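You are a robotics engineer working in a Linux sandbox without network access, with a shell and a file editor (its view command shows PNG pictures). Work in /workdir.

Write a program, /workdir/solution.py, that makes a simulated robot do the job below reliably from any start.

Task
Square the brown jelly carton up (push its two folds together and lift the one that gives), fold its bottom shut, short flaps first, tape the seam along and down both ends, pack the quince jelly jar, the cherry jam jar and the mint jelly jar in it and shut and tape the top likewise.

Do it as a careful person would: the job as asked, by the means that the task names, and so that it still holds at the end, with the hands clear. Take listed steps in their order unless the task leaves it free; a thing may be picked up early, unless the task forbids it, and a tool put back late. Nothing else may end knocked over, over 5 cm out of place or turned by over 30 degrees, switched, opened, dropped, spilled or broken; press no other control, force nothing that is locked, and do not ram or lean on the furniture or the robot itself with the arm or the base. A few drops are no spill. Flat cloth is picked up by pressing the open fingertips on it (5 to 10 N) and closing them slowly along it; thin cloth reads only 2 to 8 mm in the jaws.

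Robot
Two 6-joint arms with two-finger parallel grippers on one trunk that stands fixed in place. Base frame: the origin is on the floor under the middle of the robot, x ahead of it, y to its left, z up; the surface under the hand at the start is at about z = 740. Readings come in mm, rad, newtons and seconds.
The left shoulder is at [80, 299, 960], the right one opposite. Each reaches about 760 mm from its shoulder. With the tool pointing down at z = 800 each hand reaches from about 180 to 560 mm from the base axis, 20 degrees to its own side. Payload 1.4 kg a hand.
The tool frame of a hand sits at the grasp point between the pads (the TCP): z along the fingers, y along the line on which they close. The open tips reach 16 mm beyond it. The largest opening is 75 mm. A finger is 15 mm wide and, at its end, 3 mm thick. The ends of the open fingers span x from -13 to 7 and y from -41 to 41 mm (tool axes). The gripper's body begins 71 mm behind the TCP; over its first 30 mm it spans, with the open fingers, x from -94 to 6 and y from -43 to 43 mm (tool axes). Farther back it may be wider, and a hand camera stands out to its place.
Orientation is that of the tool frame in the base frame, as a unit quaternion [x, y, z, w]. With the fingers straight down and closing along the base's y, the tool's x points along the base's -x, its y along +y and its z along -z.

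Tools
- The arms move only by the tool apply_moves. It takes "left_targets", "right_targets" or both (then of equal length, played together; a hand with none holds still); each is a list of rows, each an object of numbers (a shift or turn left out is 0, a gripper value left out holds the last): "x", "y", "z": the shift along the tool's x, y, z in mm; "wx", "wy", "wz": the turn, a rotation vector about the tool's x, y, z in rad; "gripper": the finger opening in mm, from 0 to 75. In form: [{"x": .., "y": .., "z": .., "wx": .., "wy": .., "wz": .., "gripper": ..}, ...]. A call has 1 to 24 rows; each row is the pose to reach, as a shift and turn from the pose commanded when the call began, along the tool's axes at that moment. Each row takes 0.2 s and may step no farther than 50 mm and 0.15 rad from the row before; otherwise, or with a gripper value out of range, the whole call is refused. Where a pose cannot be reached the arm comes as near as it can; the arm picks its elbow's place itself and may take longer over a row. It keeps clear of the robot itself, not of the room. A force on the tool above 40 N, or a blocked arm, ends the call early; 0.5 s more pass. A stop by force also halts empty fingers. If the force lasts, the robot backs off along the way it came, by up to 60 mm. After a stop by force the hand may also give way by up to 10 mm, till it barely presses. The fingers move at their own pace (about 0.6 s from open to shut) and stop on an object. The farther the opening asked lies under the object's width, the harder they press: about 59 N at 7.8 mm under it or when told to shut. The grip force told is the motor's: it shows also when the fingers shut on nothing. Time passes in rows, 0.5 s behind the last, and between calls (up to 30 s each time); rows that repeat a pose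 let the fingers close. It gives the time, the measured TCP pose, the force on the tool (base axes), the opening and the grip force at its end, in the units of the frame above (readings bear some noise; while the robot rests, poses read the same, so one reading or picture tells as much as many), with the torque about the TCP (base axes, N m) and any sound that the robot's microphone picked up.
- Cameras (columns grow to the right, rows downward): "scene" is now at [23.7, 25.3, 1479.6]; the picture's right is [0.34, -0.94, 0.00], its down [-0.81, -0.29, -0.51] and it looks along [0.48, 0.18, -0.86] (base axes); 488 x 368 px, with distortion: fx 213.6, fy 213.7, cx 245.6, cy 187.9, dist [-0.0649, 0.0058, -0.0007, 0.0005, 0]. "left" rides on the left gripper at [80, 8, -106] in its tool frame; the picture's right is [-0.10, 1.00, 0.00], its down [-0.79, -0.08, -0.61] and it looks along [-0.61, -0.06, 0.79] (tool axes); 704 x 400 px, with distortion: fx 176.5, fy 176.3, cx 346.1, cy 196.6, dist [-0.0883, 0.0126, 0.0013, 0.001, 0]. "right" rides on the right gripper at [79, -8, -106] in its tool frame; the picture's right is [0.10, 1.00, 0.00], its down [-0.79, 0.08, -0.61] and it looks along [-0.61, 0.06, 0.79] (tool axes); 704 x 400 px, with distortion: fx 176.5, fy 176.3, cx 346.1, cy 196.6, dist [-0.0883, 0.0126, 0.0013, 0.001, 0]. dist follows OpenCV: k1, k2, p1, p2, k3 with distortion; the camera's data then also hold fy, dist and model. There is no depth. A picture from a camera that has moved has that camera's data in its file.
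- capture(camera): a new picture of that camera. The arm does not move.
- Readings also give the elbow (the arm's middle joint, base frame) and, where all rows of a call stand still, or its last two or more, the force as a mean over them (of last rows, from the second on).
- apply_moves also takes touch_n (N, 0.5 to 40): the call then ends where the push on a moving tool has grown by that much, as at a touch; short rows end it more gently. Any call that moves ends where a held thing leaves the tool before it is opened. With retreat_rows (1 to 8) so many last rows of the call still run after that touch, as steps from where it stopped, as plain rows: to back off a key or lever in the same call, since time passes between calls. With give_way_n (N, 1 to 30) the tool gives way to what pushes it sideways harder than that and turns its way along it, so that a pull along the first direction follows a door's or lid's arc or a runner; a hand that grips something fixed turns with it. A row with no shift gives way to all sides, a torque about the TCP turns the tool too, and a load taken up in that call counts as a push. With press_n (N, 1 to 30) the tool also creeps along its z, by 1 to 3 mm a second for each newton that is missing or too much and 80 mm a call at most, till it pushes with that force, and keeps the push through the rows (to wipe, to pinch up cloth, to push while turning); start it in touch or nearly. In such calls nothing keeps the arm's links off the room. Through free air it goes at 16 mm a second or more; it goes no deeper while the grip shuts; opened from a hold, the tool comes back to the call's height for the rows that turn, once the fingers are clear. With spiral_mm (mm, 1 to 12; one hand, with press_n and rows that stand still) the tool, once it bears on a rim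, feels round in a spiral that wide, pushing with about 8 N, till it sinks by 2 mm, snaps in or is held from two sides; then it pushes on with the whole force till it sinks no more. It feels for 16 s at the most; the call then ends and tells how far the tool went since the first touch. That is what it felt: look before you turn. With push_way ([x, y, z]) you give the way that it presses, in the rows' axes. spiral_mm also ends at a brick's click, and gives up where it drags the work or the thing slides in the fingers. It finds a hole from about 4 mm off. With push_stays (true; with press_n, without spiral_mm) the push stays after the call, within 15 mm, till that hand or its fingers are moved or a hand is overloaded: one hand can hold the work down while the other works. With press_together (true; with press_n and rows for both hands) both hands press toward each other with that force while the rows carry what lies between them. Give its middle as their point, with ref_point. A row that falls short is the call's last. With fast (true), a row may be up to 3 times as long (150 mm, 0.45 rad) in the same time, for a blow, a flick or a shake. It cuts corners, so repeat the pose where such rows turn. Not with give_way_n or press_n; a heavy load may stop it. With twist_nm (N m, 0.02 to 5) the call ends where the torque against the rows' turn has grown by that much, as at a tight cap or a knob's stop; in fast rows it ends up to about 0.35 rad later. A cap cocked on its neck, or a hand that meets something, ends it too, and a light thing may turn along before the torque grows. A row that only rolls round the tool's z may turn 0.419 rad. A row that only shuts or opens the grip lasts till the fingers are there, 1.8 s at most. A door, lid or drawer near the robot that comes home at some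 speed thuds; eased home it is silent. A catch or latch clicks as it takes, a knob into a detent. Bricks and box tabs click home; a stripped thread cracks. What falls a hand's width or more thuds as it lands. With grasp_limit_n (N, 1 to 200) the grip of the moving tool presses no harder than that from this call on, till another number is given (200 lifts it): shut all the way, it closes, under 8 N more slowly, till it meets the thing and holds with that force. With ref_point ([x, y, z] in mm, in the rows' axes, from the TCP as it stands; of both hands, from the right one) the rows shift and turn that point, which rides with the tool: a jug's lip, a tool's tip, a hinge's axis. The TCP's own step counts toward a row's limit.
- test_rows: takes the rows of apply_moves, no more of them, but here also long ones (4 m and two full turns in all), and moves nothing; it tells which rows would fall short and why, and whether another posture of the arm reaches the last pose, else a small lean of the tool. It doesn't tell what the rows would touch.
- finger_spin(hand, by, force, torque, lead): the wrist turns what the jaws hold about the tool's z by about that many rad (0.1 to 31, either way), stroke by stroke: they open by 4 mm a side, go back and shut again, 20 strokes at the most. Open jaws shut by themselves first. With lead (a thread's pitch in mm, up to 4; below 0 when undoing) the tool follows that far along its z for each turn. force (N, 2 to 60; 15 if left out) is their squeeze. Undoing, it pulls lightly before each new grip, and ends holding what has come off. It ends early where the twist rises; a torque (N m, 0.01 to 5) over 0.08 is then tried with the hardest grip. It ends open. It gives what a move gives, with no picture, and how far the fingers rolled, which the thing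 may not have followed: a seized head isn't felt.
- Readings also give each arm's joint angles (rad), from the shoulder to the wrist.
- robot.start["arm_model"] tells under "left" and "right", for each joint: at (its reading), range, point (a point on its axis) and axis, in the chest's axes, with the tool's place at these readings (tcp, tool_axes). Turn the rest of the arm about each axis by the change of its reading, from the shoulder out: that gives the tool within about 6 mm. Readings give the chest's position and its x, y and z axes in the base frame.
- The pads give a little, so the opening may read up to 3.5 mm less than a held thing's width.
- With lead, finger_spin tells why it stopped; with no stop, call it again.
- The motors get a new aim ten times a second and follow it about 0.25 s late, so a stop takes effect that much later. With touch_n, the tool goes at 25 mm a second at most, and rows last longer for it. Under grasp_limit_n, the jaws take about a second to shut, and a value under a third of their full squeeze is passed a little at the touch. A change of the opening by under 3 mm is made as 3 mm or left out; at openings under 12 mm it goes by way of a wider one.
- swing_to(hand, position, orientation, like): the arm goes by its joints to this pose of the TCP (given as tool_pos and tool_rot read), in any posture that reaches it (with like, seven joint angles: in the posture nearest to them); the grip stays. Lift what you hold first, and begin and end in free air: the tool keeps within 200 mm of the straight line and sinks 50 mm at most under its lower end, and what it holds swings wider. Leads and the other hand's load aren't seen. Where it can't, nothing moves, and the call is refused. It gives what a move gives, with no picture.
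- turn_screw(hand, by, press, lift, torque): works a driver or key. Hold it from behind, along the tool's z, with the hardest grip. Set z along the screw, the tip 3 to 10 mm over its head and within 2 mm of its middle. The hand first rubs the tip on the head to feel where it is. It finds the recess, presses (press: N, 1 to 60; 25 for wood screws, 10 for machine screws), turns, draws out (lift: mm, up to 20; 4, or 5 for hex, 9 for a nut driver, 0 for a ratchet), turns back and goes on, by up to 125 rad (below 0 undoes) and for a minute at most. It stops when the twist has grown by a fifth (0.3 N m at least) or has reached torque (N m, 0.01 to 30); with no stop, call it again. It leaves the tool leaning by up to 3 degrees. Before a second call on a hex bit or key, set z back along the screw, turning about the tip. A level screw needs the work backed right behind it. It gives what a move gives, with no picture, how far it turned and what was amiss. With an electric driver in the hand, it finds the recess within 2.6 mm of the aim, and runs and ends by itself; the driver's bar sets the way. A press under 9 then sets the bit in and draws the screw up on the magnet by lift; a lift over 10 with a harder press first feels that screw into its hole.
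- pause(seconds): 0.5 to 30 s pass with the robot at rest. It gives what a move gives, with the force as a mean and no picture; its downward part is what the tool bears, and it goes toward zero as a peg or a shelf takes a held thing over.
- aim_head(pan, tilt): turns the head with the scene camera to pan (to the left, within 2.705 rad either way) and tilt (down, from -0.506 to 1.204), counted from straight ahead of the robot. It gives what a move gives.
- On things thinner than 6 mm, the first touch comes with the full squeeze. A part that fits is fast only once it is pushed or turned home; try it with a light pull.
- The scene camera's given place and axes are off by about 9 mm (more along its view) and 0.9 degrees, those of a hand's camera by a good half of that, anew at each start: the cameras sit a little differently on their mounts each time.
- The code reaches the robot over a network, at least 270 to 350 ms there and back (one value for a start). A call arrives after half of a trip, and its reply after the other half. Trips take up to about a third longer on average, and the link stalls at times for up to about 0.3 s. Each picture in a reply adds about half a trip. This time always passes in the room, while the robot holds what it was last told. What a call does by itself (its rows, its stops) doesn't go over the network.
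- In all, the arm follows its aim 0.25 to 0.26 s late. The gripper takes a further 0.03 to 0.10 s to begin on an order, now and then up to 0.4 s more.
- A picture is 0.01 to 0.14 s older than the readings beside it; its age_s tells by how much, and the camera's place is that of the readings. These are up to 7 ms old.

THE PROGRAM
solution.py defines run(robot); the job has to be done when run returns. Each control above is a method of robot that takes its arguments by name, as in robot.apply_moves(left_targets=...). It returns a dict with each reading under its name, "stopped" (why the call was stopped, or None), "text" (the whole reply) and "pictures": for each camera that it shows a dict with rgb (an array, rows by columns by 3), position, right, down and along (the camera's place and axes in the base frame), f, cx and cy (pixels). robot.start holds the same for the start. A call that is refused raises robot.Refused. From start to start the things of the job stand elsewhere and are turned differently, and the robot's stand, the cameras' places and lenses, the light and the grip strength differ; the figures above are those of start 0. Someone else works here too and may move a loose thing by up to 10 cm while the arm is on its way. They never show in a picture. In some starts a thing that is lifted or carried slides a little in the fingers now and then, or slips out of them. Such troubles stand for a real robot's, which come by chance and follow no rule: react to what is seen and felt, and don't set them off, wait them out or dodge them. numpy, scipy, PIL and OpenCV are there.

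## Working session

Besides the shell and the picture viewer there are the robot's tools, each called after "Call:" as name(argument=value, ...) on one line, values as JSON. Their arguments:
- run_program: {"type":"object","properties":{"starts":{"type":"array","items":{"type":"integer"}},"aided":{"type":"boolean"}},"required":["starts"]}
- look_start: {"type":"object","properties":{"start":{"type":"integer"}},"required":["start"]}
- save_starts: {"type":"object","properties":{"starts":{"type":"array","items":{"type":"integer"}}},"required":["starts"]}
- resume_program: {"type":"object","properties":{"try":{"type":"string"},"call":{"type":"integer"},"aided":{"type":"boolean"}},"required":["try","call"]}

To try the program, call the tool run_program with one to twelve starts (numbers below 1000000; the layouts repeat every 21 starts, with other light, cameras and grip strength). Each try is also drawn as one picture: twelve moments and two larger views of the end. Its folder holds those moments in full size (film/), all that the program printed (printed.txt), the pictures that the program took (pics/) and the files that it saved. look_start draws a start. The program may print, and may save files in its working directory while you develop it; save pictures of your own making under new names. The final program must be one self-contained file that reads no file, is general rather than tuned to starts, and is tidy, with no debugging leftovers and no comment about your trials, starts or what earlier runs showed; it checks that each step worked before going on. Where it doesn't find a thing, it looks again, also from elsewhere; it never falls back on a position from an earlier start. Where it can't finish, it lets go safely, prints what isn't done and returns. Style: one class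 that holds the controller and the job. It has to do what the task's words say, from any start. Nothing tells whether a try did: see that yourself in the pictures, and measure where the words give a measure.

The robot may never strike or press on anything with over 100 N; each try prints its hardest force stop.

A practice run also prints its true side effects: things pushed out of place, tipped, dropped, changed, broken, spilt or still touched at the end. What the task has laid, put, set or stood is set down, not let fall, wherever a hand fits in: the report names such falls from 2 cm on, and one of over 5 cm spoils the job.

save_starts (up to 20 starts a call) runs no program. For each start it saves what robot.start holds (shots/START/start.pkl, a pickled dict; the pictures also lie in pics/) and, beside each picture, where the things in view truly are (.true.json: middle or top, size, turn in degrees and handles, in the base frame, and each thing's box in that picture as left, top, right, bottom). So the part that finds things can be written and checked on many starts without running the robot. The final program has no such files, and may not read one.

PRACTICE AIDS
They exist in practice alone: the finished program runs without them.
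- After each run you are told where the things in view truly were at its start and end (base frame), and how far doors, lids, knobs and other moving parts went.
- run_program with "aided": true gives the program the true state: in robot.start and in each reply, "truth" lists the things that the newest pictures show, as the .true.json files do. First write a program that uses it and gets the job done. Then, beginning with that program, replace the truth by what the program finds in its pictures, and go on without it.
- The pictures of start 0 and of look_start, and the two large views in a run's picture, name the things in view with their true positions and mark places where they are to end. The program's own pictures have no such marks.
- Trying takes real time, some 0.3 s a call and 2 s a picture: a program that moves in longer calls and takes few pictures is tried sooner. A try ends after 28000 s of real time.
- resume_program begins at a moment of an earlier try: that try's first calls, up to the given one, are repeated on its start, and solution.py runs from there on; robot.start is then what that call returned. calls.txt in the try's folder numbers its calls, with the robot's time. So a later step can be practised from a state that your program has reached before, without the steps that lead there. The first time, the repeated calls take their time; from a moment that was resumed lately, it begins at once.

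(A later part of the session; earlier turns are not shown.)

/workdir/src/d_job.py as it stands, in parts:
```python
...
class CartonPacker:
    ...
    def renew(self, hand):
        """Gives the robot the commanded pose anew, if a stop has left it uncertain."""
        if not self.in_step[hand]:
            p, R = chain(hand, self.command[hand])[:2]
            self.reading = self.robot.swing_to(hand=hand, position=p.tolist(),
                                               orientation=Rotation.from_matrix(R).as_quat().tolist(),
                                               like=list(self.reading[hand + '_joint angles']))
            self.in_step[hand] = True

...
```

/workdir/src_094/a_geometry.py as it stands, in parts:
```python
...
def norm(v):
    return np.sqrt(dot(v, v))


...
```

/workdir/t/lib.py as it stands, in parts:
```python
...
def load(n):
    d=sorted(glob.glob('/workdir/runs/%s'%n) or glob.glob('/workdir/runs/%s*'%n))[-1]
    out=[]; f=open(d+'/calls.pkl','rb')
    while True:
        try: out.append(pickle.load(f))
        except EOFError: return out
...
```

Call:
run_program(starts=[183,184,185,186,187,188,189,190,191,192,193,194])

```text
start 183: the program ran to its end; ended at 1169 s after 594 calls; force stops 0; side effects: none; picture: runs/094_start183/film.png
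truly, at the start (base frame, mm): brown jelly carton middle [501.0, -155.0, 742.0], turned -96.0 degrees; quince jelly jar middle [607.0, 189.0, 776.0], turned -35.0 degrees; brown jelly carton inside top [457.0, -151.0, 818.0], turned -96.0 degrees; cherry jam jar middle [512.0, 142.0, 776.0], turned 31.0 degrees; mint jelly jar middle [268.0, -332.0, 776.0], turned -16.0 degrees; brown jelly carton front bottom flap middle [413.0, -146.0, 742.0], turned to 0.0 degrees (shut 90.0, open 0.0); brown jelly carton left bottom flap middle [420.0, -112.0, 748.0], turned to 0.0 degrees (shut 90.0, open 0.0); brown jelly carton back bottom flap middle [397.0, -295.0, 751.0], turned to 0.0 degrees (shut 90.0, open 0.0); brown jelly carton left wall middle [505.0, -120.0, 748.0], turned to 2.0 degrees (shut 90.0, open 0.0); brown jelly carton back wall middle [486.0, -304.0, 751.0], turned to 178.0 degrees (shut 90.0, open 0.0); brown jelly carton left top flap middle [589.0, -129.0, 748.0], turned to 0.0 degrees (shut 90.0, open 0.0); brown jelly carton back top flap middle [574.0, -314.0, 751.0], turned to 0.0 degrees (shut 90.0, open 0.0)
truly, at the end (base frame, mm): brown jelly carton middle [410.0, -66.0, 792.0], turned 150.0 degrees; blue tape gun middle [583.0, -507.0, 769.0], turned 9.0 degrees; brown jelly carton right wall middle [349.0, 58.0, 792.0], turned to 87.4 degrees (shut 90.0, open 0.0); brown jelly carton right top flap middle [383.0, 40.0, 839.0], turned to 90.0 degrees (shut 90.0, open 0.0)
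truly, parts that move: brown jelly carton front bottom flap turns from 90 (shut) to 0 (open) degrees: 0 at the start, 0 to 90.4 on the way, 90 at the end; brown jelly carton left bottom flap turns from 90 (shut) to 0 (open) degrees: 0 at the start, 0 to 153.8 on the way, 89.7 at the end; brown jelly carton back bottom flap turns from 90 (shut) to 0 (open) degrees: 0 at the start, 0 to 90.4 on the way, 90 at the end; brown jelly carton left wall turns from 90 (shut) to 0 (open) degrees: 2 at the start, 2 to 135 on the way, 87.4 at the end; brown jelly carton back wall turns from 90 (shut) to 0 (open) degrees: 178 at the start, 45 to 178 on the way, 92.6 at the end; brown jelly carton left top flap turns from 90 (shut) to 0 (open) degrees: 0 at the start, 0 to 159.7 on the way, 95.4 at the end; brown jelly carton back top flap turns from 90 (shut) to 0 (open) degrees: 0 at the start, -0.8 to 90.3 on the way, 90.3 at the end; brown jelly carton front top flap turns from 90 (shut) to 0 (open) degrees: 0 at the start, -4.1 to 90.4 on the way, 90.3 at the end

start 184: the program ran to its end; ended at 1153 s after 568 calls; force stops 0; side effects: none; picture: runs/094_start184/film.png
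truly, at the start (base frame, mm): quince jelly jar middle [440.0, 344.0, 776.0], turned -19.0 degrees; brown jelly carton inside top [531.0, 155.0, 818.0], turned 179.0 degrees; cherry jam jar middle [648.0, 319.0, 776.0], turned -87.0 degrees; mint jelly jar middle [526.0, -114.0, 776.0], turned 62.0 degrees; brown jelly carton back top flap middle [379.0, 24.0, 751.0], turned to 0.0 degrees (shut 90.0, open 0.0); brown jelly carton back wall middle [380.0, 112.0, 751.0], turned to 178.0 degrees (shut 90.0, open 0.0); brown jelly carton back bottom flap middle [381.0, 201.0, 751.0], turned to 0.0 degrees (shut 90.0, open 0.0); brown jelly carton front top flap middle [529.0, 22.0, 742.0], turned to 0.0 degrees (shut 90.0, open 0.0); brown jelly carton front bottom flap middle [531.0, 199.0, 742.0], turned to 0.0 degrees (shut 90.0, open 0.0); brown jelly carton left top flap middle [564.0, 25.0, 748.0], turned to 0.0 degrees (shut 90.0, open 0.0); brown jelly carton left bottom flap middle [566.0, 195.0, 748.0], turned to 0.0 degrees (shut 90.0, open 0.0); brown jelly carton left wall middle [565.0, 110.0, 748.0], turned to 2.0 degrees (shut 90.0, open 0.0)
truly, at the end (base frame, mm): brown jelly carton middle [417.0, -61.0, 792.0], turned 150.0 degrees; brown jelly carton right wall middle [354.0, 63.0, 792.0], turned to 87.4 degrees (shut 90.0, open 0.0); brown jelly carton right top flap middle [388.0, 45.0, 839.0], turned to 90.0 degrees (shut 90.0, open 0.0)
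truly, parts that move: brown jelly carton back top flap turns from 90 (shut) to 0 (open) degrees: 0 at the start, -1.4 to 90.3 on the way, 90.3 at the end; brown jelly carton back wall turns from 90 (shut) to 0 (open) degrees: 178 at the start, 45 to 178 on the way, 92.6 at the end; brown jelly carton back bottom flap turns from 90 (shut) to 0 (open) degrees: 0 at the start, 0 to 90.4 on the way, 90 at the end; brown jelly carton front top flap turns from 90 (shut) to 0 (open) degrees: 0 at the start, -4.1 to 90.4 on the way, 90.2 at the end; brown jelly carton front bottom flap turns from 90 (shut) to 0 (open) degrees: 0 at the start, 0 to 90.5 on the way, 90 at the end; brown jelly carton left top flap turns from 90 (shut) to 0 (open) degrees: 0 at the start, 0 to 159.2 on the way, 95.1 at the end; brown jelly carton left bottom flap turns from 90 (shut) to 0 (open) degrees: 0 at the start, 0 to 159.5 on the way, 91.9 at the end; brown jelly carton left wall turns from 90 (shut) to 0 (open) degrees: 2 at the start, 2 to 135 on the way, 87.4 at the end

start 185: the program ran to its end; ended at 1168 s after 594 calls; force stops 0; side effects: none; picture: runs/094_start185/film.png
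truly, at the start (base frame, mm): quince jelly jar middle [378.0, 227.0, 776.0], turned -114.0 degrees; brown jelly carton inside top [477.0, 42.0, 818.0], turned -94.0 degrees; cherry jam jar middle [695.0, 165.0, 776.0], turned 164.0 degrees; mint jelly jar middle [485.0, -277.0, 776.0], turned -120.0 degrees; brown jelly carton back bottom flap middle [422.0, -105.0, 751.0], turned to 0.0 degrees (shut 90.0, open 0.0); brown jelly carton front bottom flap middle [433.0, 45.0, 742.0], turned to 0.0 degrees (shut 90.0, open 0.0); brown jelly carton left bottom flap middle [440.0, 80.0, 748.0], turned to 0.0 degrees (shut 90.0, open 0.0); brown jelly carton back wall middle [511.0, -111.0, 751.0], turned to 178.0 degrees (shut 90.0, open 0.0); brown jelly carton left wall middle [524.0, 73.0, 748.0], turned to 2.0 degrees (shut 90.0, open 0.0); brown jelly carton back top flap middle [599.0, -118.0, 751.0], turned to 0.0 degrees (shut 90.0, open 0.0); brown jelly carton left top flap middle [609.0, 67.0, 748.0], turned to 0.0 degrees (shut 90.0, open 0.0); brown jelly carton front top flap middle [610.0, 32.0, 742.0], turned to 0.0 degrees (shut 90.0, open 0.0)
truly, at the end (base frame, mm): brown jelly carton middle [415.0, -65.0, 792.0], turned 150.0 degrees; blue tape gun middle [532.0, -406.0, 769.0], turned 10.0 degrees; brown jelly carton right wall middle [353.0, 59.0, 792.0], turned to 87.4 degrees (shut 90.0, open 0.0); brown jelly carton right top flap middle [387.0, 41.0, 839.0], turned to 90.0 degrees (shut 90.0, open 0.0)
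truly, parts that move: brown jelly carton back bottom flap turns from 90 (shut) to 0 (open) degrees: 0 at the start, 0 to 90.4 on the way, 90 at the end; brown jelly carton front bottom flap turns from 90 (shut) to 0 (open) degrees: 0 at the start, 0 to 90.4 on the way, 90 at the end; brown jelly carton left bottom flap turns from 90 (shut) to 0 (open) degrees: 0 at the start, 0 to 157.1 on the way, 90.7 at the end; brown jelly carton back wall turns from 90 (shut) to 0 (open) degrees: 178 at the start, 45 to 178 on the way, 92.6 at the end; brown jelly carton left wall turns from 90 (shut) to 0 (open) degrees: 2 at the start, 2 to 135 on the way, 87.4 at the end; brown jelly carton back top flap turns from 90 (shut) to 0 (open) degrees: 0 at the start, -0.7 to 90.3 on the way, 90.3 at the end; brown jelly carton left top flap turns from 90 (shut) to 0 (open) degrees: 0 at the start, 0 to 159.6 on the way, 95.3 at the end; brown jelly carton front top flap turns from 90 (shut) to 0 (open) degrees: 0 at the start, -5.5 to 90.4 on the way, 90.2 at the end

start 186: the program ran to its end; ended at 1259 s after 633 calls; force stops 0; side effects: none; picture: runs/094_start186/film.png
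truly, at the start (base frame, mm): brown jelly carton middle [450.0, -38.0, 742.0], turned -75.0 degrees; quince jelly jar middle [640.0, 177.0, 776.0], turned -172.0 degrees; brown jelly carton inside top [407.0, -49.0, 818.0], turned -75.0 degrees; cherry jam jar middle [465.0, 223.0, 776.0], turned 2.0 degrees; mint jelly jar middle [316.0, -172.0, 776.0], turned 143.0 degrees; brown jelly carton back bottom flap middle [402.0, -205.0, 751.0], turned to 0.0 degrees (shut 90.0, open 0.0); brown jelly carton front bottom flap middle [364.0, -60.0, 742.0], turned to 0.0 degrees (shut 90.0, open 0.0); brown jelly carton left bottom flap middle [359.0, -25.0, 748.0], turned to 0.0 degrees (shut 90.0, open 0.0); brown jelly carton back wall middle [488.0, -183.0, 751.0], turned to 178.0 degrees (shut 90.0, open 0.0); brown jelly carton left wall middle [441.0, -4.0, 748.0], turned to 2.0 degrees (shut 90.0, open 0.0); brown jelly carton left top flap middle [524.0, 17.0, 748.0], turned to 0.0 degrees (shut 90.0, open 0.0); brown jelly carton back top flap middle [574.0, -161.0, 751.0], turned to 0.0 degrees (shut 90.0, open 0.0)
truly, at the end (base frame, mm): brown jelly carton middle [417.0, -62.0, 792.0], turned 150.0 degrees; blue tape gun middle [535.0, -511.0, 769.0], turned 11.0 degrees; brown jelly carton right wall middle [356.0, 62.0, 792.0], turned to 87.4 degrees (shut 90.0, open 0.0); brown jelly carton right top flap middle [390.0, 44.0, 839.0], turned to 90.0 degrees (shut 90.0, open 0.0)
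truly, parts that move: brown jelly carton back bottom flap turns from 90 (shut) to 0 (open) degrees: 0 at the start, 0 to 90.4 on the way, 90 at the end; brown jelly carton front bottom flap turns from 90 (shut) to 0 (open) degrees: 0 at the start, 0 to 90.4 on the way, 90 at the end; brown jelly carton left bottom flap turns from 90 (shut) to 0 (open) degrees: 0 at the start, 0 to 155.4 on the way, 89.8 at the end; brown jelly carton back wall turns from 90 (shut) to 0 (open) degrees: 178 at the start, 45 to 178 on the way, 92.6 at the end; brown jelly carton left wall turns from 90 (shut) to 0 (open) degrees: 2 at the start, 2 to 135 on the way, 87.4 at the end; brown jelly carton left top flap turns from 90 (shut) to 0 (open) degrees: 0 at the start, 0 to 159.7 on the way, 95.4 at the end; brown jelly carton back top flap turns from 90 (shut) to 0 (open) degrees: 0 at the start, -1.2 to 90.3 on the way, 90.3 at the end; brown jelly carton front top flap turns from 90 (shut) to 0 (open) degrees: 0 at the start, -2.2 to 90.4 on the way, 90.3 at the end

start 187: the program ran to its end; ended at 1122 s after 551 calls; force stops 0; side effects: none; picture: runs/094_start187/film.png
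truly, at the start (base frame, mm): quince jelly jar middle [526.0, 181.0, 776.0], turned 167.0 degrees; brown jelly carton inside top [506.0, -40.0, 818.0], turned -117.0 degrees; cherry jam jar middle [671.0, 142.0, 776.0], turned 76.0 degrees; mint jelly jar middle [293.0, -161.0, 776.0], turned -175.0 degrees; brown jelly carton back bottom flap middle [399.0, -154.0, 751.0], turned to 0.0 degrees (shut 90.0, open 0.0); brown jelly carton back wall middle [478.0, -194.0, 751.0], turned to 178.0 degrees (shut 90.0, open 0.0); brown jelly carton front bottom flap middle [467.0, -20.0, 742.0], turned to 0.0 degrees (shut 90.0, open 0.0); brown jelly carton left bottom flap middle [486.0, 9.0, 748.0], turned to 0.0 degrees (shut 90.0, open 0.0); brown jelly carton back top flap middle [557.0, -235.0, 751.0], turned to 0.0 degrees (shut 90.0, open 0.0); brown jelly carton left wall middle [562.0, -29.0, 748.0], turned to 2.0 degrees (shut 90.0, open 0.0); brown jelly carton left top flap middle [637.0, -68.0, 748.0], turned to 0.0 degrees (shut 90.0, open 0.0)
truly, at the end (base frame, mm): brown jelly carton middle [408.0, -68.0, 792.0], turned 150.0 degrees; blue tape gun middle [586.0, -455.0, 769.0], turned 9.0 degrees; brown jelly carton right wall middle [347.0, 56.0, 792.0], turned to 87.4 degrees (shut 90.0, open 0.0); brown jelly carton right top flap middle [381.0, 38.0, 839.0], turned to 90.0 degrees (shut 90.0, open 0.0)
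truly, parts that move: brown jelly carton back bottom flap turns from 90 (shut) to 0 (open) degrees: 0 at the start, 0 to 90.3 on the way, 90 at the end; brown jelly carton back wall turns from 90 (shut) to 0 (open) degrees: 178 at the start, 45 to 178 on the way, 92.6 at the end; brown jelly carton front bottom flap turns from 90 (shut) to 0 (open) degrees: 0 at the start, 0 to 90.4 on the way, 90 at the end; brown jelly carton left bottom flap turns from 90 (shut) to 0 (open) degrees: 0 at the start, 0 to 156.1 on the way, 90.1 at the end; brown jelly carton back top flap turns from 90 (shut) to 0 (open) degrees: 0 at the start, -1.1 to 90.3 on the way, 90.3 at the end; brown jelly carton left wall turns from 90 (shut) to 0 (open) degrees: 2 at the start, 2 to 135 on the way, 87.4 at the end; brown jelly carton left top flap turns from 90 (shut) to 0 (open) degrees: 0 at the start, 0 to 159.9 on the way, 95.5 at the end; brown jelly carton front top flap turns from 90 (shut) to 0 (open) degrees: 0 at the start, -3.6 to 90.4 on the way, 90.2 at the end

start 188: the program ran to its end; ended at 1335 s after 690 calls; force stops 0; side effects: none; picture: runs/094_start188/film.png
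truly, at the start (base frame, mm): quince jelly jar middle [413.0, 246.0, 776.0], turned 89.0 degrees; brown jelly carton inside top [442.0, 114.0, 818.0], turned -139.0 degrees; cherry jam jar middle [569.0, 252.0, 776.0], turned 93.0 degrees; mint jelly jar middle [303.0, -209.0, 776.0], turned 171.0 degrees; brown jelly carton back bottom flap middle [300.0, 48.0, 751.0], turned to 0.0 degrees (shut 90.0, open 0.0); brown jelly carton back wall middle [359.0, -18.0, 751.0], turned to 178.0 degrees (shut 90.0, open 0.0); brown jelly carton back top flap middle [417.0, -85.0, 751.0], turned to 0.0 degrees (shut 90.0, open 0.0); brown jelly carton front bottom flap middle [413.0, 147.0, 742.0], turned to 0.0 degrees (shut 90.0, open 0.0); brown jelly carton left bottom flap middle [442.0, 167.0, 748.0], turned to 0.0 degrees (shut 90.0, open 0.0); brown jelly carton left wall middle [498.0, 104.0, 748.0], turned to 2.0 degrees (shut 90.0, open 0.0); brown jelly carton left top flap middle [554.0, 40.0, 748.0], turned to 0.0 degrees (shut 90.0, open 0.0)
truly, at the end (base frame, mm): brown jelly carton middle [400.0, -72.0, 792.0], turned 149.0 degrees; blue tape gun middle [537.0, -406.0, 769.0], turned 10.0 degrees; brown jelly carton right wall middle [341.0, 53.0, 792.0], turned to 87.4 degrees (shut 90.0, open 0.0); brown jelly carton right top flap middle [374.0, 35.0, 839.0], turned to 90.0 degrees (shut 90.0, open 0.0)
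truly, parts that move: brown jelly carton back bottom flap turns from 90 (shut) to 0 (open) degrees: 0 at the start, 0 to 90.4 on the way, 90 at the end; brown jelly carton back wall turns from 90 (shut) to 0 (open) degrees: 178 at the start, 45 to 178 on the way, 92.6 at the end; brown jelly carton back top flap turns from 90 (shut) to 0 (open) degrees: 0 at the start, -1.5 to 90.3 on the way, 90.3 at the end; brown jelly carton front bottom flap turns from 90 (shut) to 0 (open) degrees: 0 at the start, 0 to 90.4 on the way, 90 at the end; brown jelly carton left bottom flap turns from 90 (shut) to 0 (open) degrees: 0 at the start, 0 to 154.2 on the way, 89.7 at the end; brown jelly carton left wall turns from 90 (shut) to 0 (open) degrees: 2 at the start, 2 to 135 on the way, 87.4 at the end; brown jelly carton left top flap turns from 90 (shut) to 0 (open) degrees: 0 at the start, 0 to 158.7 on the way, 94.8 at the end; brown jelly carton front top flap turns from 90 (shut) to 0 (open) degrees: 0 at the start, -3.8 to 90.4 on the way, 90.2 at the end

start 189: the program ran to its end; ended at 1139 s after 564 calls; force stops 0; side effects: none; picture: runs/094_start189/film.png
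truly, at the start (base frame, mm): brown jelly carton middle [488.0, 136.0, 742.0], turned 8.0 degrees; quince jelly jar middle [372.0, 409.0, 776.0], turned 60.0 degrees; brown jelly carton inside top [494.0, 92.0, 818.0], turned 8.0 degrees; cherry jam jar middle [264.0, 201.0, 776.0], turned 71.0 degrees; mint jelly jar middle [477.0, -93.0, 776.0], turned 130.0 degrees; brown jelly carton left top flap middle [441.0, 215.0, 748.0], turned to 0.0 degrees (shut 90.0, open 0.0); brown jelly carton left bottom flap middle [465.0, 47.0, 748.0], turned to 0.0 degrees (shut 90.0, open 0.0); brown jelly carton front top flap middle [475.0, 224.0, 742.0], turned to 0.0 degrees (shut 90.0, open 0.0); brown jelly carton left wall middle [453.0, 131.0, 748.0], turned to 2.0 degrees (shut 90.0, open 0.0); brown jelly carton front bottom flap middle [500.0, 48.0, 742.0], turned to 0.0 degrees (shut 90.0, open 0.0); brown jelly carton back top flap middle [623.0, 245.0, 751.0], turned to 0.0 degrees (shut 90.0, open 0.0); blue tape gun middle [539.0, -306.0, 769.0], turned 10.0 degrees; brown jelly carton back wall middle [636.0, 157.0, 751.0], turned to 178.0 degrees (shut 90.0, open 0.0)
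truly, at the end (base frame, mm): brown jelly carton middle [410.0, -64.0, 792.0], turned 151.0 degrees; blue tape gun middle [541.0, -306.0, 769.0], turned 10.0 degrees; brown jelly carton right wall middle [348.0, 60.0, 792.0], turned to 87.4 degrees (shut 90.0, open 0.0); brown jelly carton right top flap middle [382.0, 42.0, 839.0], turned to 90.0 degrees (shut 90.0, open 0.0)
truly, parts that move: brown jelly carton left top flap turns from 90 (shut) to 0 (open) degrees: 0 at the start, 0 to 159.2 on the way, 95.2 at the end; brown jelly carton left bottom flap turns from 90 (shut) to 0 (open) degrees: 0 at the start, 0 to 155.9 on the way, 89.9 at the end; brown jelly carton front top flap turns from 90 (shut) to 0 (open) degrees: 0 at the start, -3.5 to 90.4 on the way, 90.2 at the end; brown jelly carton left wall turns from 90 (shut) to 0 (open) degrees: 2 at the start, 2 to 135 on the way, 87.4 at the end; brown jelly carton front bottom flap turns from 90 (shut) to 0 (open) degrees: 0 at the start, 0 to 90.4 on the way, 90 at the end; brown jelly carton back top flap turns from 90 (shut) to 0 (open) degrees: 0 at the start, -1.2 to 90.3 on the way, 90.3 at the end; brown jelly carton back wall turns from 90 (shut) to 0 (open) degrees: 178 at the start, 45 to 178 on the way, 92.6 at the end; brown jelly carton back bottom flap turns from 90 (shut) to 0 (open) degrees: 0 at the start, 0 to 90.4 on the way, 90 at the end

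start 190: the program ran to its end; ended at 1193 s after 617 calls; force stops 0; side effects: none; picture: runs/094_start190/film.png
truly, at the start (base frame, mm): brown jelly carton middle [520.0, -138.0, 742.0], turned -90.0 degrees; quince jelly jar middle [481.0, 163.0, 776.0], turned 170.0 degrees; brown jelly carton inside top [476.0, -138.0, 818.0], turned -90.0 degrees; cherry jam jar middle [571.0, 134.0, 776.0], turned -19.0 degrees; mint jelly jar middle [349.0, -183.0, 776.0], turned -81.0 degrees; brown jelly carton back bottom flap middle [432.0, -288.0, 751.0], turned to 0.0 degrees (shut 90.0, open 0.0); brown jelly carton front bottom flap middle [431.0, -138.0, 742.0], turned to 0.0 degrees (shut 90.0, open 0.0); brown jelly carton left bottom flap middle [435.0, -103.0, 748.0], turned to 0.0 degrees (shut 90.0, open 0.0); brown jelly carton back wall middle [521.0, -287.0, 751.0], turned to 178.0 degrees (shut 90.0, open 0.0); brown jelly carton left wall middle [520.0, -102.0, 748.0], turned to 2.0 degrees (shut 90.0, open 0.0); brown jelly carton back top flap middle [610.0, -287.0, 751.0], turned to 0.0 degrees (shut 90.0, open 0.0); brown jelly carton left top flap middle [605.0, -102.0, 748.0], turned to 0.0 degrees (shut 90.0, open 0.0)
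truly, at the end (base frame, mm): brown jelly carton middle [403.0, -67.0, 792.0], turned 149.0 degrees; blue tape gun middle [589.0, -558.0, 769.0], turned 8.0 degrees; brown jelly carton right wall middle [344.0, 57.0, 792.0], turned to 87.4 degrees (shut 90.0, open 0.0); brown jelly carton right top flap middle [377.0, 39.0, 839.0], turned to 90.0 degrees (shut 90.0, open 0.0)
truly, parts that move: brown jelly carton back bottom flap turns from 90 (shut) to 0 (open) degrees: 0 at the start, -0.4 to 90.4 on the way, 90 at the end; brown jelly carton front bottom flap turns from 90 (shut) to 0 (open) degrees: 0 at the start, -0.4 to 90.4 on the way, 90 at the end; brown jelly carton left bottom flap turns from 90 (shut) to 0 (open) degrees: 0 at the start, 0 to 156 on the way, 90.1 at the end; brown jelly carton back wall turns from 90 (shut) to 0 (open) degrees: 178 at the start, 45 to 178 on the way, 92.6 at the end; brown jelly carton left wall turns from 90 (shut) to 0 (open) degrees: 2 at the start, 2 to 135 on the way, 87.4 at the end; brown jelly carton back top flap turns from 90 (shut) to 0 (open) degrees: 0 at the start, -1 to 90.3 on the way, 90.3 at the end; brown jelly carton left top flap turns from 90 (shut) to 0 (open) degrees: 0 at the start, 0 to 160 on the way, 95.6 at the end; brown jelly carton front top flap turns from 90 (shut) to 0 (open) degrees: 0 at the start, -4.1 to 90.4 on the way, 90.2 at the end

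start 191: the program ran to its end; ended at 1141 s after 566 calls; force stops 0; side effects: none; picture: runs/094_start191/film.png
truly, at the start (base frame, mm): quince jelly jar middle [328.0, 112.0, 776.0], turned 173.0 degrees; brown jelly carton inside top [431.0, 179.0, 818.0], turned -62.0 degrees; cherry jam jar middle [430.0, 440.0, 776.0], turned 23.0 degrees; mint jelly jar middle [641.0, -50.0, 776.0], turned -101.0 degrees; brown jelly carton left bottom flap middle [379.0, 192.0, 748.0], turned to 0.0 degrees (shut 90.0, open 0.0); brown jelly carton front bottom flap middle [392.0, 159.0, 742.0], turned to 0.0 degrees (shut 90.0, open 0.0); brown jelly carton left wall middle [455.0, 231.0, 748.0], turned to 2.0 degrees (shut 90.0, open 0.0); brown jelly carton back bottom flap middle [462.0, 26.0, 751.0], turned to 0.0 degrees (shut 90.0, open 0.0); brown jelly carton left top flap middle [530.0, 270.0, 748.0], turned to 0.0 degrees (shut 90.0, open 0.0); brown jelly carton front top flap middle [550.0, 241.0, 742.0], turned to 0.0 degrees (shut 90.0, open 0.0); brown jelly carton back wall middle [540.0, 67.0, 751.0], turned to 178.0 degrees (shut 90.0, open 0.0); brown jelly carton back top flap middle [619.0, 108.0, 751.0], turned to 0.0 degrees (shut 90.0, open 0.0)
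truly, at the end (base frame, mm): brown jelly carton middle [415.0, -35.0, 792.0], turned 151.0 degrees; brown jelly carton right wall middle [351.0, 88.0, 792.0], turned to 87.4 degrees (shut 90.0, open 0.0); brown jelly carton right top flap middle [385.0, 71.0, 839.0], turned to 90.0 degrees (shut 90.0, open 0.0); brown jelly carton back top flap middle [464.0, 69.0, 843.0], turned to 90.3 degrees (shut 90.0, open 0.0); brown jelly carton back wall middle [483.0, 103.0, 792.0], turned to 92.6 degrees (shut 90.0, open 0.0)
truly, parts that move: brown jelly carton left bottom flap turns from 90 (shut) to 0 (open) degrees: 0 at the start, 0 to 152.8 on the way, 89.7 at the end; brown jelly carton front bottom flap turns from 90 (shut) to 0 (open) degrees: 0 at the start, 0 to 90.3 on the way, 90 at the end; brown jelly carton left wall turns from 90 (shut) to 0 (open) degrees: 2 at the start, 2 to 135 on the way, 87.4 at the end; brown jelly carton back bottom flap turns from 90 (shut) to 0 (open) degrees: 0 at the start, 0 to 90.4 on the way, 90 at the end; brown jelly carton left top flap turns from 90 (shut) to 0 (open) degrees: 0 at the start, 0 to 159 on the way, 95 at the end; brown jelly carton front top flap turns from 90 (shut) to 0 (open) degrees: 0 at the start, -3.1 to 90.4 on the way, 90.3 at the end; brown jelly carton back wall turns from 90 (shut) to 0 (open) degrees: 178 at the start, 45 to 178 on the way, 92.6 at the end; brown jelly carton back top flap turns from 90 (shut) to 0 (open) degrees: 0 at the start, -0.4 to 90.3 on the way, 90.3 at the end

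start 192: the program ran to its end; ended at 1314 s after 679 calls; force stops 0; side effects: none; picture: runs/094_start192/film.png
truly, at the start (base frame, mm): quince jelly jar middle [329.0, -117.0, 776.0], turned -61.0 degrees; brown jelly carton inside top [461.0, -137.0, 818.0], turned -83.0 degrees; cherry jam jar middle [556.0, 61.0, 776.0], turned -54.0 degrees; mint jelly jar middle [435.0, -468.0, 776.0], turned -85.0 degrees; brown jelly carton back bottom flap middle [436.0, -292.0, 751.0], turned to 0.0 degrees (shut 90.0, open 0.0); brown jelly carton left bottom flap middle [416.0, -108.0, 748.0], turned to 0.0 degrees (shut 90.0, open 0.0); brown jelly carton front bottom flap middle [417.0, -143.0, 742.0], turned to 0.0 degrees (shut 90.0, open 0.0); brown jelly carton back wall middle [524.0, -280.0, 751.0], turned to 178.0 degrees (shut 90.0, open 0.0); brown jelly carton left wall middle [501.0, -97.0, 748.0], turned to 2.0 degrees (shut 90.0, open 0.0); brown jelly carton left top flap middle [585.0, -86.0, 748.0], turned to 0.0 degrees (shut 90.0, open 0.0); brown jelly carton back top flap middle [612.0, -269.0, 751.0], turned to 0.0 degrees (shut 90.0, open 0.0)
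truly, at the end (base frame, mm): brown jelly carton middle [410.0, -56.0, 792.0], turned 150.0 degrees; blue tape gun middle [535.0, -609.0, 769.0], turned 10.0 degrees; brown jelly carton right wall middle [348.0, 67.0, 792.0], turned to 87.4 degrees (shut 90.0, open 0.0); brown jelly carton right top flap middle [382.0, 50.0, 839.0], turned to 90.0 degrees (shut 90.0, open 0.0)
truly, parts that move: brown jelly carton back bottom flap turns from 90 (shut) to 0 (open) degrees: 0 at the start, 0 to 90.4 on the way, 90 at the end; brown jelly carton left bottom flap turns from 90 (shut) to 0 (open) degrees: 0 at the start, 0 to 153.3 on the way, 89.7 at the end; brown jelly carton front bottom flap turns from 90 (shut) to 0 (open) degrees: 0 at the start, 0 to 90.4 on the way, 90 at the end; brown jelly carton back wall turns from 90 (shut) to 0 (open) degrees: 178 at the start, 45 to 178 on the way, 92.6 at the end; brown jelly carton left wall turns from 90 (shut) to 0 (open) degrees: 2 at the start, 2 to 135 on the way, 87.4 at the end; brown jelly carton left top flap turns from 90 (shut) to 0 (open) degrees: 0 at the start, 0 to 159.4 on the way, 95.3 at the end; brown jelly carton back top flap turns from 90 (shut) to 0 (open) degrees: 0 at the start, -0.7 to 90.3 on the way, 90.3 at the end; brown jelly carton front top flap turns from 90 (shut) to 0 (open) degrees: 0 at the start, -4.3 to 90.4 on the way, 90.2 at the end

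start 193: the program ran to its end; ended at 1077 s after 550 calls; force stops 0; side effects: none; picture: runs/094_start193/film.png
truly, at the start (base frame, mm): quince jelly jar middle [346.0, 211.0, 776.0], turned 163.0 degrees; brown jelly carton inside top [494.0, 168.0, 818.0], turned -124.0 degrees; cherry jam jar middle [486.0, 344.0, 776.0], turned 60.0 degrees; mint jelly jar middle [514.0, -170.0, 776.0], turned -66.0 degrees; brown jelly carton back bottom flap middle [373.0, 69.0, 751.0], turned to 0.0 degrees (shut 90.0, open 0.0); brown jelly carton back wall middle [446.0, 19.0, 751.0], turned to 178.0 degrees (shut 90.0, open 0.0); brown jelly carton front bottom flap middle [457.0, 193.0, 742.0], turned to 0.0 degrees (shut 90.0, open 0.0); brown jelly carton left bottom flap middle [480.0, 219.0, 748.0], turned to 0.0 degrees (shut 90.0, open 0.0); brown jelly carton back top flap middle [520.0, -31.0, 751.0], turned to 0.0 degrees (shut 90.0, open 0.0); brown jelly carton left wall middle [550.0, 172.0, 748.0], turned to 2.0 degrees (shut 90.0, open 0.0); brown jelly carton left top flap middle [621.0, 124.0, 748.0], turned to 0.0 degrees (shut 90.0, open 0.0)
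truly, at the end (base frame, mm): brown jelly carton middle [405.0, -62.0, 792.0], turned 150.0 degrees; brown jelly carton right wall middle [344.0, 62.0, 792.0], turned to 87.4 degrees (shut 90.0, open 0.0); brown jelly carton right top flap middle [377.0, 44.0, 839.0], turned to 90.0 degrees (shut 90.0, open 0.0); blue tape gun middle [589.0, -306.0, 769.0], turned 9.0 degrees; brown jelly carton back top flap middle [457.0, 41.0, 843.0], turned to 90.3 degrees (shut 90.0, open 0.0)
truly, parts that move: brown jelly carton back bottom flap turns from 90 (shut) to 0 (open) degrees: 0 at the start, 0 to 90.4 on the way, 90 at the end; brown jelly carton back wall turns from 90 (shut) to 0 (open) degrees: 178 at the start, 45 to 178 on the way, 92.6 at the end; brown jelly carton front bottom flap turns from 90 (shut) to 0 (open) degrees: 0 at the start, 0 to 90.4 on the way, 90 at the end; brown jelly carton left bottom flap turns from 90 (shut) to 0 (open) degrees: 0 at the start, 0 to 154.6 on the way, 89.7 at the end; brown jelly carton back top flap turns from 90 (shut) to 0 (open) degrees: 0 at the start, -1.4 to 90.3 on the way, 90.3 at the end; brown jelly carton left wall turns from 90 (shut) to 0 (open) degrees: 2 at the start, 2 to 135 on the way, 87.4 at the end; brown jelly carton left top flap turns from 90 (shut) to 0 (open) degrees: 0 at the start, 0 to 159.3 on the way, 95.2 at the end; brown jelly carton right bottom flap turns from 90 (shut) to 0 (open) degrees: -0 at the start, -0 to 155.1 on the way, 89.7 at the end

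start 194: the program ran to its end; ended at 1157 s after 570 calls; force stops 0; side effects: none; picture: runs/094_start194/film.png
truly, at the start (base frame, mm): quince jelly jar middle [434.0, 376.0, 776.0], turned 106.0 degrees; brown jelly carton inside top [440.0, 136.0, 818.0], turned -110.0 degrees; cherry jam jar middle [568.0, 309.0, 776.0], turned 116.0 degrees; mint jelly jar middle [321.0, -145.0, 776.0], turned 28.0 degrees; brown jelly carton back bottom flap middle [346.0, 11.0, 751.0], turned to 0.0 degrees (shut 90.0, open 0.0); brown jelly carton right bottom flap middle [337.0, -23.0, 744.0], turned to -0.0 degrees (shut 90.0, open 0.0); brown jelly carton back wall middle [429.0, -20.0, 751.0], turned to 178.0 degrees (shut 90.0, open 0.0); brown jelly carton front bottom flap middle [398.0, 152.0, 742.0], turned to 0.0 degrees (shut 90.0, open 0.0); brown jelly carton left bottom flap middle [414.0, 183.0, 748.0], turned to 0.0 degrees (shut 90.0, open 0.0); brown jelly carton back top flap middle [512.0, -51.0, 751.0], turned to 0.0 degrees (shut 90.0, open 0.0); brown jelly carton left wall middle [494.0, 154.0, 748.0], turned to 2.0 degrees (shut 90.0, open 0.0); brown jelly carton left top flap middle [573.0, 124.0, 748.0], turned to 0.0 degrees (shut 90.0, open 0.0)
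truly, at the end (base frame, mm): brown jelly carton middle [417.0, -66.0, 792.0], turned 150.0 degrees; blue tape gun middle [540.0, -358.0, 769.0], turned 9.0 degrees; brown jelly carton right wall middle [357.0, 59.0, 792.0], turned to 87.4 degrees (shut 90.0, open 0.0); brown jelly carton right top flap middle [391.0, 41.0, 839.0], turned to 90.0 degrees (shut 90.0, open 0.0)
truly, parts that move: brown jelly carton back bottom flap turns from 90 (shut) to 0 (open) degrees: 0 at the start, 0 to 90.4 on the way, 90 at the end; brown jelly carton right bottom flap turns from 90 (shut) to 0 (open) degrees: -0 at the start, -0 to 158.3 on the way, 89.7 at the end; brown jelly carton back wall turns from 90 (shut) to 0 (open) degrees: 178 at the start, 45 to 178 on the way, 92.6 at the end; brown jelly carton front bottom flap turns from 90 (shut) to 0 (open) degrees: 0 at the start, 0 to 90.4 on the way, 90 at the end; brown jelly carton left bottom flap turns from 90 (shut) to 0 (open) degrees: 0 at the start, 0 to 157.1 on the way, 90.7 at the end; brown jelly carton back top flap turns from 90 (shut) to 0 (open) degrees: 0 at the start, -0.9 to 90.3 on the way, 90.3 at the end; brown jelly carton left wall turns from 90 (shut) to 0 (open) degrees: 2 at the start, 2 to 135 on the way, 87.4 at the end; brown jelly carton left top flap turns from 90 (shut) to 0 (open) degrees: 0 at the start, 0 to 159 on the way, 95.1 at the end
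```

```bash
cd /workdir; for d in runs/094_start*; do echo $d $(wc -c < $d/printed.txt) $(ls $d/pics | grep -c png); done; ls runs/094_start183 runs/094_start183/film
```

```text
runs/094_start183 0 122
runs/094_start184 0 110
runs/094_start185 0 124
runs/094_start186 0 136
runs/094_start187 0 109
runs/094_start188 0 151
runs/094_start189 0 110
runs/094_start190 0 135
runs/094_start191 0 111
runs/094_start192 0 161
runs/094_start193 0 108
runs/094_start194 0 113
runs/094_start183:
calls.txt
film
film.png
pics
printed.txt
solution.py

runs/094_start183/film:
00_0s.png
01_90s.png
02_203s.png
03_394s.png
04_495s.png
05_662s.png
06_747s.png
07_842s.png
08_900s.png
09_966s.png
10_1125s.png
11_1169s.png
```

View /workdir/runs/094_start183/film.png

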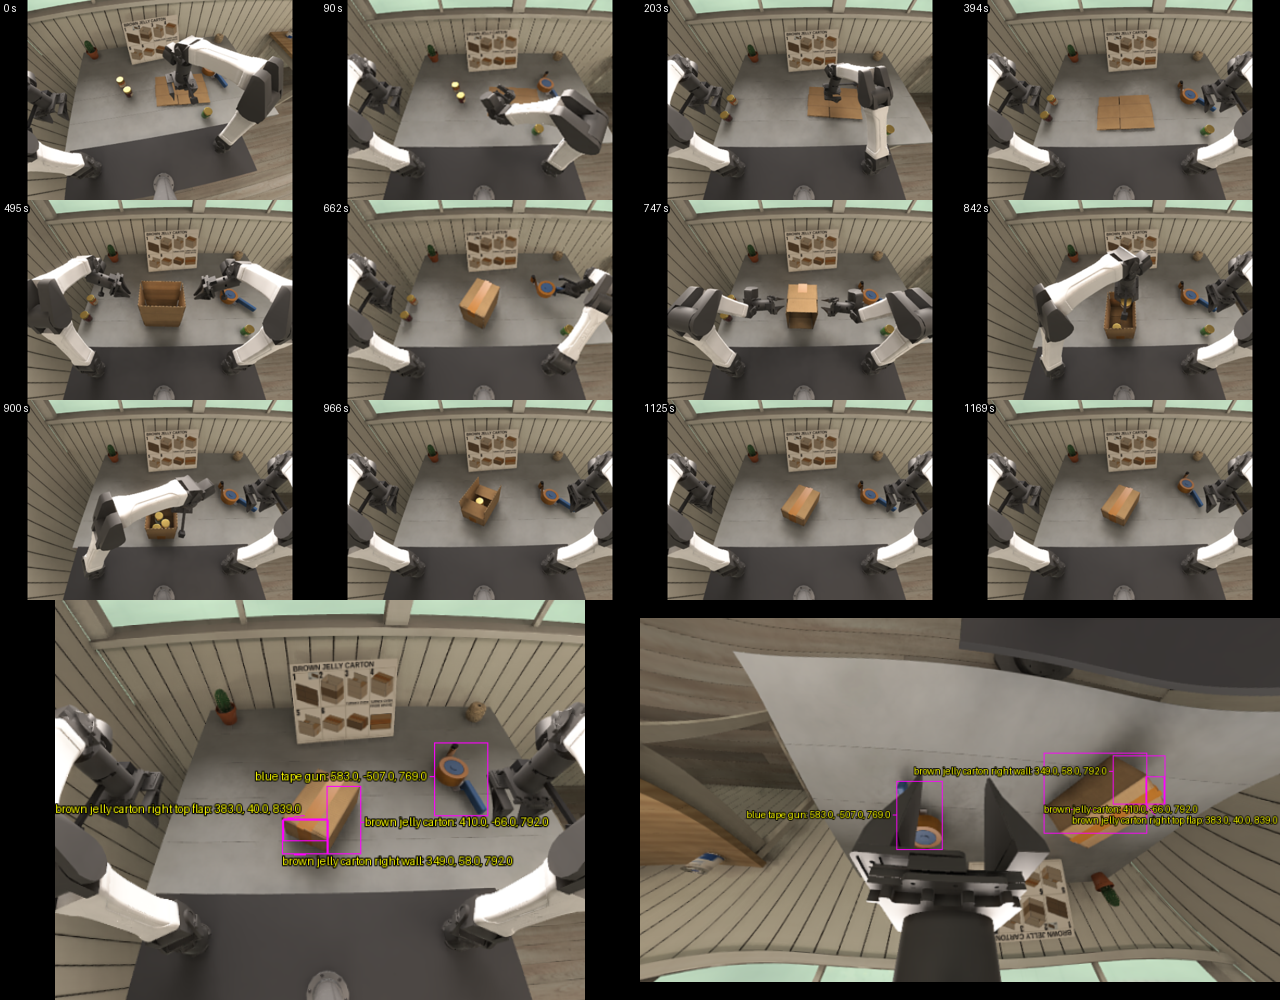

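```bash
cd /workdir; cat t/p2.py; head -30 runs/094_start183/calls.txt | cut -c1-200; ls runs/094_start183/pics | head -8; cat runs/094_start183/pics/010_*.json | head -c 900; sed -n '/def seal/,/# ---.*whole job/p' src/e_steps.py
```

```text
# p2.py RUN n... : pictures of a final-build run (scene crop)
import sys,glob,cv2,numpy as np
ims=[];crop=None;cols=3
for a in sys.argv[1:]:
    if '_start' in a: d='/workdir/runs/'+a; continue
    if a.startswith('crop='): crop=eval(a[5:]); continue
    if a.startswith('cols='): cols=int(a[5:]); continue
    f=sorted(f for f in glob.glob(d+'/pics/*.png') if int(f.split('/')[-1].split('_')[0])>=int(a))[0]
    im=cv2.imread(f)
    if 'scene' in f:
        x0,y0,x1,y1=crop or (10,30,485,300); im=im[y0:y1,x0:x1]
    im=cv2.resize(im,(470,int(470*im.shape[0]/im.shape[1])),interpolation=cv2.INTER_CUBIC)
    cv2.putText(im,f.split('/')[-1][:-4],(5,15),0,.5,(0,0,255),1); ims.append(im)
h=max(i.shape[0] for i in ims); M=np.zeros(((len(ims)+cols-1)//cols*h,cols*470,3),np.uint8)
for k,i in enumerate(ims): M[k//cols*h:k//cols*h+i.shape[0],k%cols*470:k%cols*470+470]=i
cv2.imwrite('/workdir/tmp/m.png',M)
1 1.0 s apply_moves
2 2.0 s swing_to
3 4.3 s apply_moves
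4 5.3 s swing_to
5 6.7 s aim_head
6 7.0 s capture
7 11.6 s apply_moves
8 12.9 s pause
9 13.2 s capture
10 16.7 s apply_moves
11 18.0 s pause
12 18.3 s capture
13 22.9 s apply_moves
14 24.2 s pause
15 24.5 s capture
16 29.6 s apply_moves
17 33.2 s apply_moves
18 34.5 s pause
19 34.9 s capture
20 37.3 s apply_moves
21 38.6 s pause
22 38.9 s capture
23 43.9 s apply_moves
24 45.2 s pause
25 45.5 s capture
26 48.6 s apply_moves
27 49.9 s pause
28 50.2 s capture
29 54.4 s apply_moves
30 54.7 s capture
000_left.json
000_left.png
000_right.json
000_right.png
000_scene.json
000_scene.png
007_scene.json
007_scene.png
    def seal(self, x):
        """Shuts the long flaps and tapes them."""
        self.take_stock()
        self.carry_gun(self.gun_stand)
        if self.tries:
            self.read_flaps((0, 2), 0, 90)
        self.drag(x, 6, 153, 14 if self.carton[8] < 20 else 18)
        try:
            self.fold_long_flaps()
            self.tape()
        except RuntimeError:
            self.estimate[CARTON[[8, 10]]] = np.minimum(self.carton[[8, 10]], 45)
            raise
        self.check_tape()

    def tape(self):
        """Takes the gun and tapes up the far end, along the seam and down the near end."""
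        middle, d, i = self.carton_frame()
        top, drift = middle + 52 * UP, np.zeros(3)
        lever = (ROLLER - TAPING_GRIP.p) @ TAPING_GRIP.R    # from the TCP to the roller

        def place(along, up):
            return top + along * d + up * UP + np.interp(along, [104, 116], [0, 5]) * i

        def roll(along, up, tilt, ahead=0, down=0):
            R = rolling_axes(d, tilt) @ TAPING_GRIP.R
            return Way(place(along, up) + drift - R @ lever, R, None, ahead * d - down * UP, lever)

        def run(rows, steer=False):
            for group in [[row] for row in rows] if steer else [rows]:
                self.follow('right', *[roll(*row) for row in group], step=5, swing=0.06)
                if steer:
                    lag = place(*group[0][:2]) - self.felt('right', lever)
                    drift[:] += 0.6 * np.clip(lag - (lag @ d) * d * bool(group[0][3]), -10, 10)

        def beside(up, force=NONE):
            return fingertip(top + (2.5 + up) * UP - 52 * i + 20 * d, leaning(heading(-105), 45), 0, force)

        self.take_gun(TAPING_GRIP)
        origin, self.gun = self.gun, None
        try:
            self.travel('right', roll(-176, -45, -2))
            shift = self.gun_shift()
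            lever = lever + (shift[0] - 1.5) * TAPING_GRIP.R[0]
            # The tape catches only near the middle of the wall; it is then heard to come off the roll.
            for aside in (-1 - 1.4 * shift[2], -8, 16):
                top, self.heard = top + aside * i, ''
                self.follow('right', roll(-158, -LEG, -6), step=12)
                run(TO_WALL, True)
                run(FIRST_END)
                if 'rip' in self.heard:
                    break
                run([(-155, 15, 0)])
            else:
                raise RuntimeError('the tape does not catch')
            for more in (0, 8, 16):
                run([(-128, 19 + more, 0), (more - 92, 19 + more, 2),
                     *[(more - 92, 13, 2, 0, down) for down in (1, 5)], SEAM[0]])
                if (place(*SEAM[0][:2]) - self.felt('right', lever)) @ d < 22:
                    break
                run([(-130, 0, 0)])
            else:
                raise RuntimeError('the roller does not get over the edge')
            held = self.goal['left']
            self.follow('left', backed(held, 0), backed(held, 25), beside(25), beside(2), beside(0, -18 * UP), step=12)
            run(SEAM[1:])
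            run(OVER_EDGE, True)
            self.follow('left', beside(0, 3 * d - 19 * UP))
            self.heard = ''
            run(LAST_END)
            for tilt in (34, 28, 22):
                if tilt > 30 or 'snap' not in self.heard:
                    run([(125, -LEG, tilt, -5, 0)])
            run([(150, -LEG, 30), (170, 12 - LEG, 30)])
            self.follow('left', beside(0), beside(45))
            self.park('left')
        except RuntimeError:
            self.gun = origin
            raise
        self.put_gun(on_gun(*self.gun_stand, TAPING_GRIP), self.gun_stand)

    def gun_shift(self):
        """How the gun sits in the fingers; the roller is off by more than the hub, being farther from them."""
        view = self.look('right')
        p, R = true_chain('right', self.errors('right'), view.q, view.loads)[:2]
        axes = R @ TAPING_GRIP.R.T
        shift = hub_shift(view, p - axes @ TAPING_GRIP.p, axes)
        if norm((shift - 1.5 * EX) / (12, 9, 9)) > 1.3 + 0.5 * self.tries:   # what stays on a new grip is no slide
            raise RuntimeError('the tape gun has slid in the fingers')
        return shift

    def check_tape(self):
        """Looks whether the tape lies along the seam and down both ends."""
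        self.locate()
        middle, d, i = self.carton_frame()
        top = middle + 53 * UP
        shares = [taped(self.look('scene'), top, d, i, (-100, 100))]
        for hand in HANDS:
            edge = top + 113 * SIDE[hand] * d
            ways = (way for within in (55, 60, 70)
                    for way in self.viewpoints(hand, edge - 25 * UP, 1, -SIDE[hand] * d, within))
            if way := next(ways, None):
                self.travel(hand, way)
                shares.append(taped(self.look(hand), edge, -UP, i, (10, 32)))
            self.park()
        if np.any(np.array(shares) < 0.7):
            raise RuntimeError('the tape does not hold')

    # ------------------------------------------------------------ the whole jobcat: 'runs/094_start183/pics/010_*.json': No such file or directory
```

```bash
cd /workdir; cat runs/094_start183/pics/007_scene.json | tr -d ' \n' | head -c 600; echo; cat > t/p3.py <<'E'
# p3.py RUN-glob : tape checks (bottom: scene, far end, near end | jars | top: scene, far end, near end)
import sys,glob,cv2,json,numpy as np
rows=[];S=180
def crop(f,pt,half):
    j=json.load(open(f[:-3]+'json')); im=cv2.imread(f)
    v=np.array(pt)-j['position']; x=np.array([v@j['right'],v@j['down']])/(v@j['along']); r2=x@x; k=j['dist']
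    x=x*(1+k[0]*r2+k[1]*r2*r2); c=x*j['f']+(j['cx'],j['cy']); h=max(20,int(half*j['f']/np.linalg.norm(v)))
    im=cv2.resize(cv2.getRectSubPix(im,(2*h,2*h),tuple(map(float,c))),(S,S),interpolation=cv2.INTER_CUBIC)
    cv2.putText(im,f.split('/')[-3][-3:]+' '+f.split('/')[-1][:-4],(3,12),0,.4,(0,0,255),1); return im
for d in sorted(x for a in sys.argv[1:] for x in glob.glob('/workdir/runs/'+a)):
    F=sorted(glob.glob(d+'/pics/*.png'),key=lambda f:int(f.split('/')[-1].split('_')[0]))[3:]
    J=[json.load(open(f[:-3]+'json')) for f in F]; cam=[f.split('_')[-1][0] for f in F]
    far=[abs(abs(j['position'][1])-430)>25 or abs(j['position'][2]-1106)>25 for j in J]
    K=[k for k in range(1,len(F)-1) if cam[k-1:k+2]==['s','l','r'] and far[k] and far[k+1]]
    if len(K)<2: print(d,K); continue
    b,t=K[0],K[-1]; row=[]
    jars=[k for k in range(b+2,t) if cam[k]!='s' and far[k] and J[k]['position'][2]>1040 and abs(J[k]['position'][1])<110 and J[k]['position'][0]<480]
    for k,z in ((b,890),(t,820)):
        row+=[crop(F[k-1],(430,6,z),170),crop(F[k],(330,57,z),130),crop(F[k+1],(530,-45,z),130)]
        if k==b: row.append(crop(F[jars[-1]],(345,0,815),150) if jars else np.zeros((S,S,3),np.uint8))
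    rows.append(np.hstack(row))
cv2.imwrite('/workdir/tmp/m.png',np.vstack(rows))
E
python3 t/p3.py '094_start18[3-8]'; cp tmp/m.png tmp/ma.png; python3 t/p3.py 094_start189 '094_start19*'; cp tmp/m.png tmp/mb.png
```

```text
{"position":[30.6,-0.1,1482.0],"right":[-0.0005,-1.0,0.0],"down":[-0.8416,0.0004,-0.54],"along":[0.54,-0.0003,-0.8416],"f":223.7,"cx":245.6,"cy":187.9,"fy":223.8,"dist":[-0.0649,0.0058,-0.0007,0.0005,0],"model":"radial","age_s":0.044}
```

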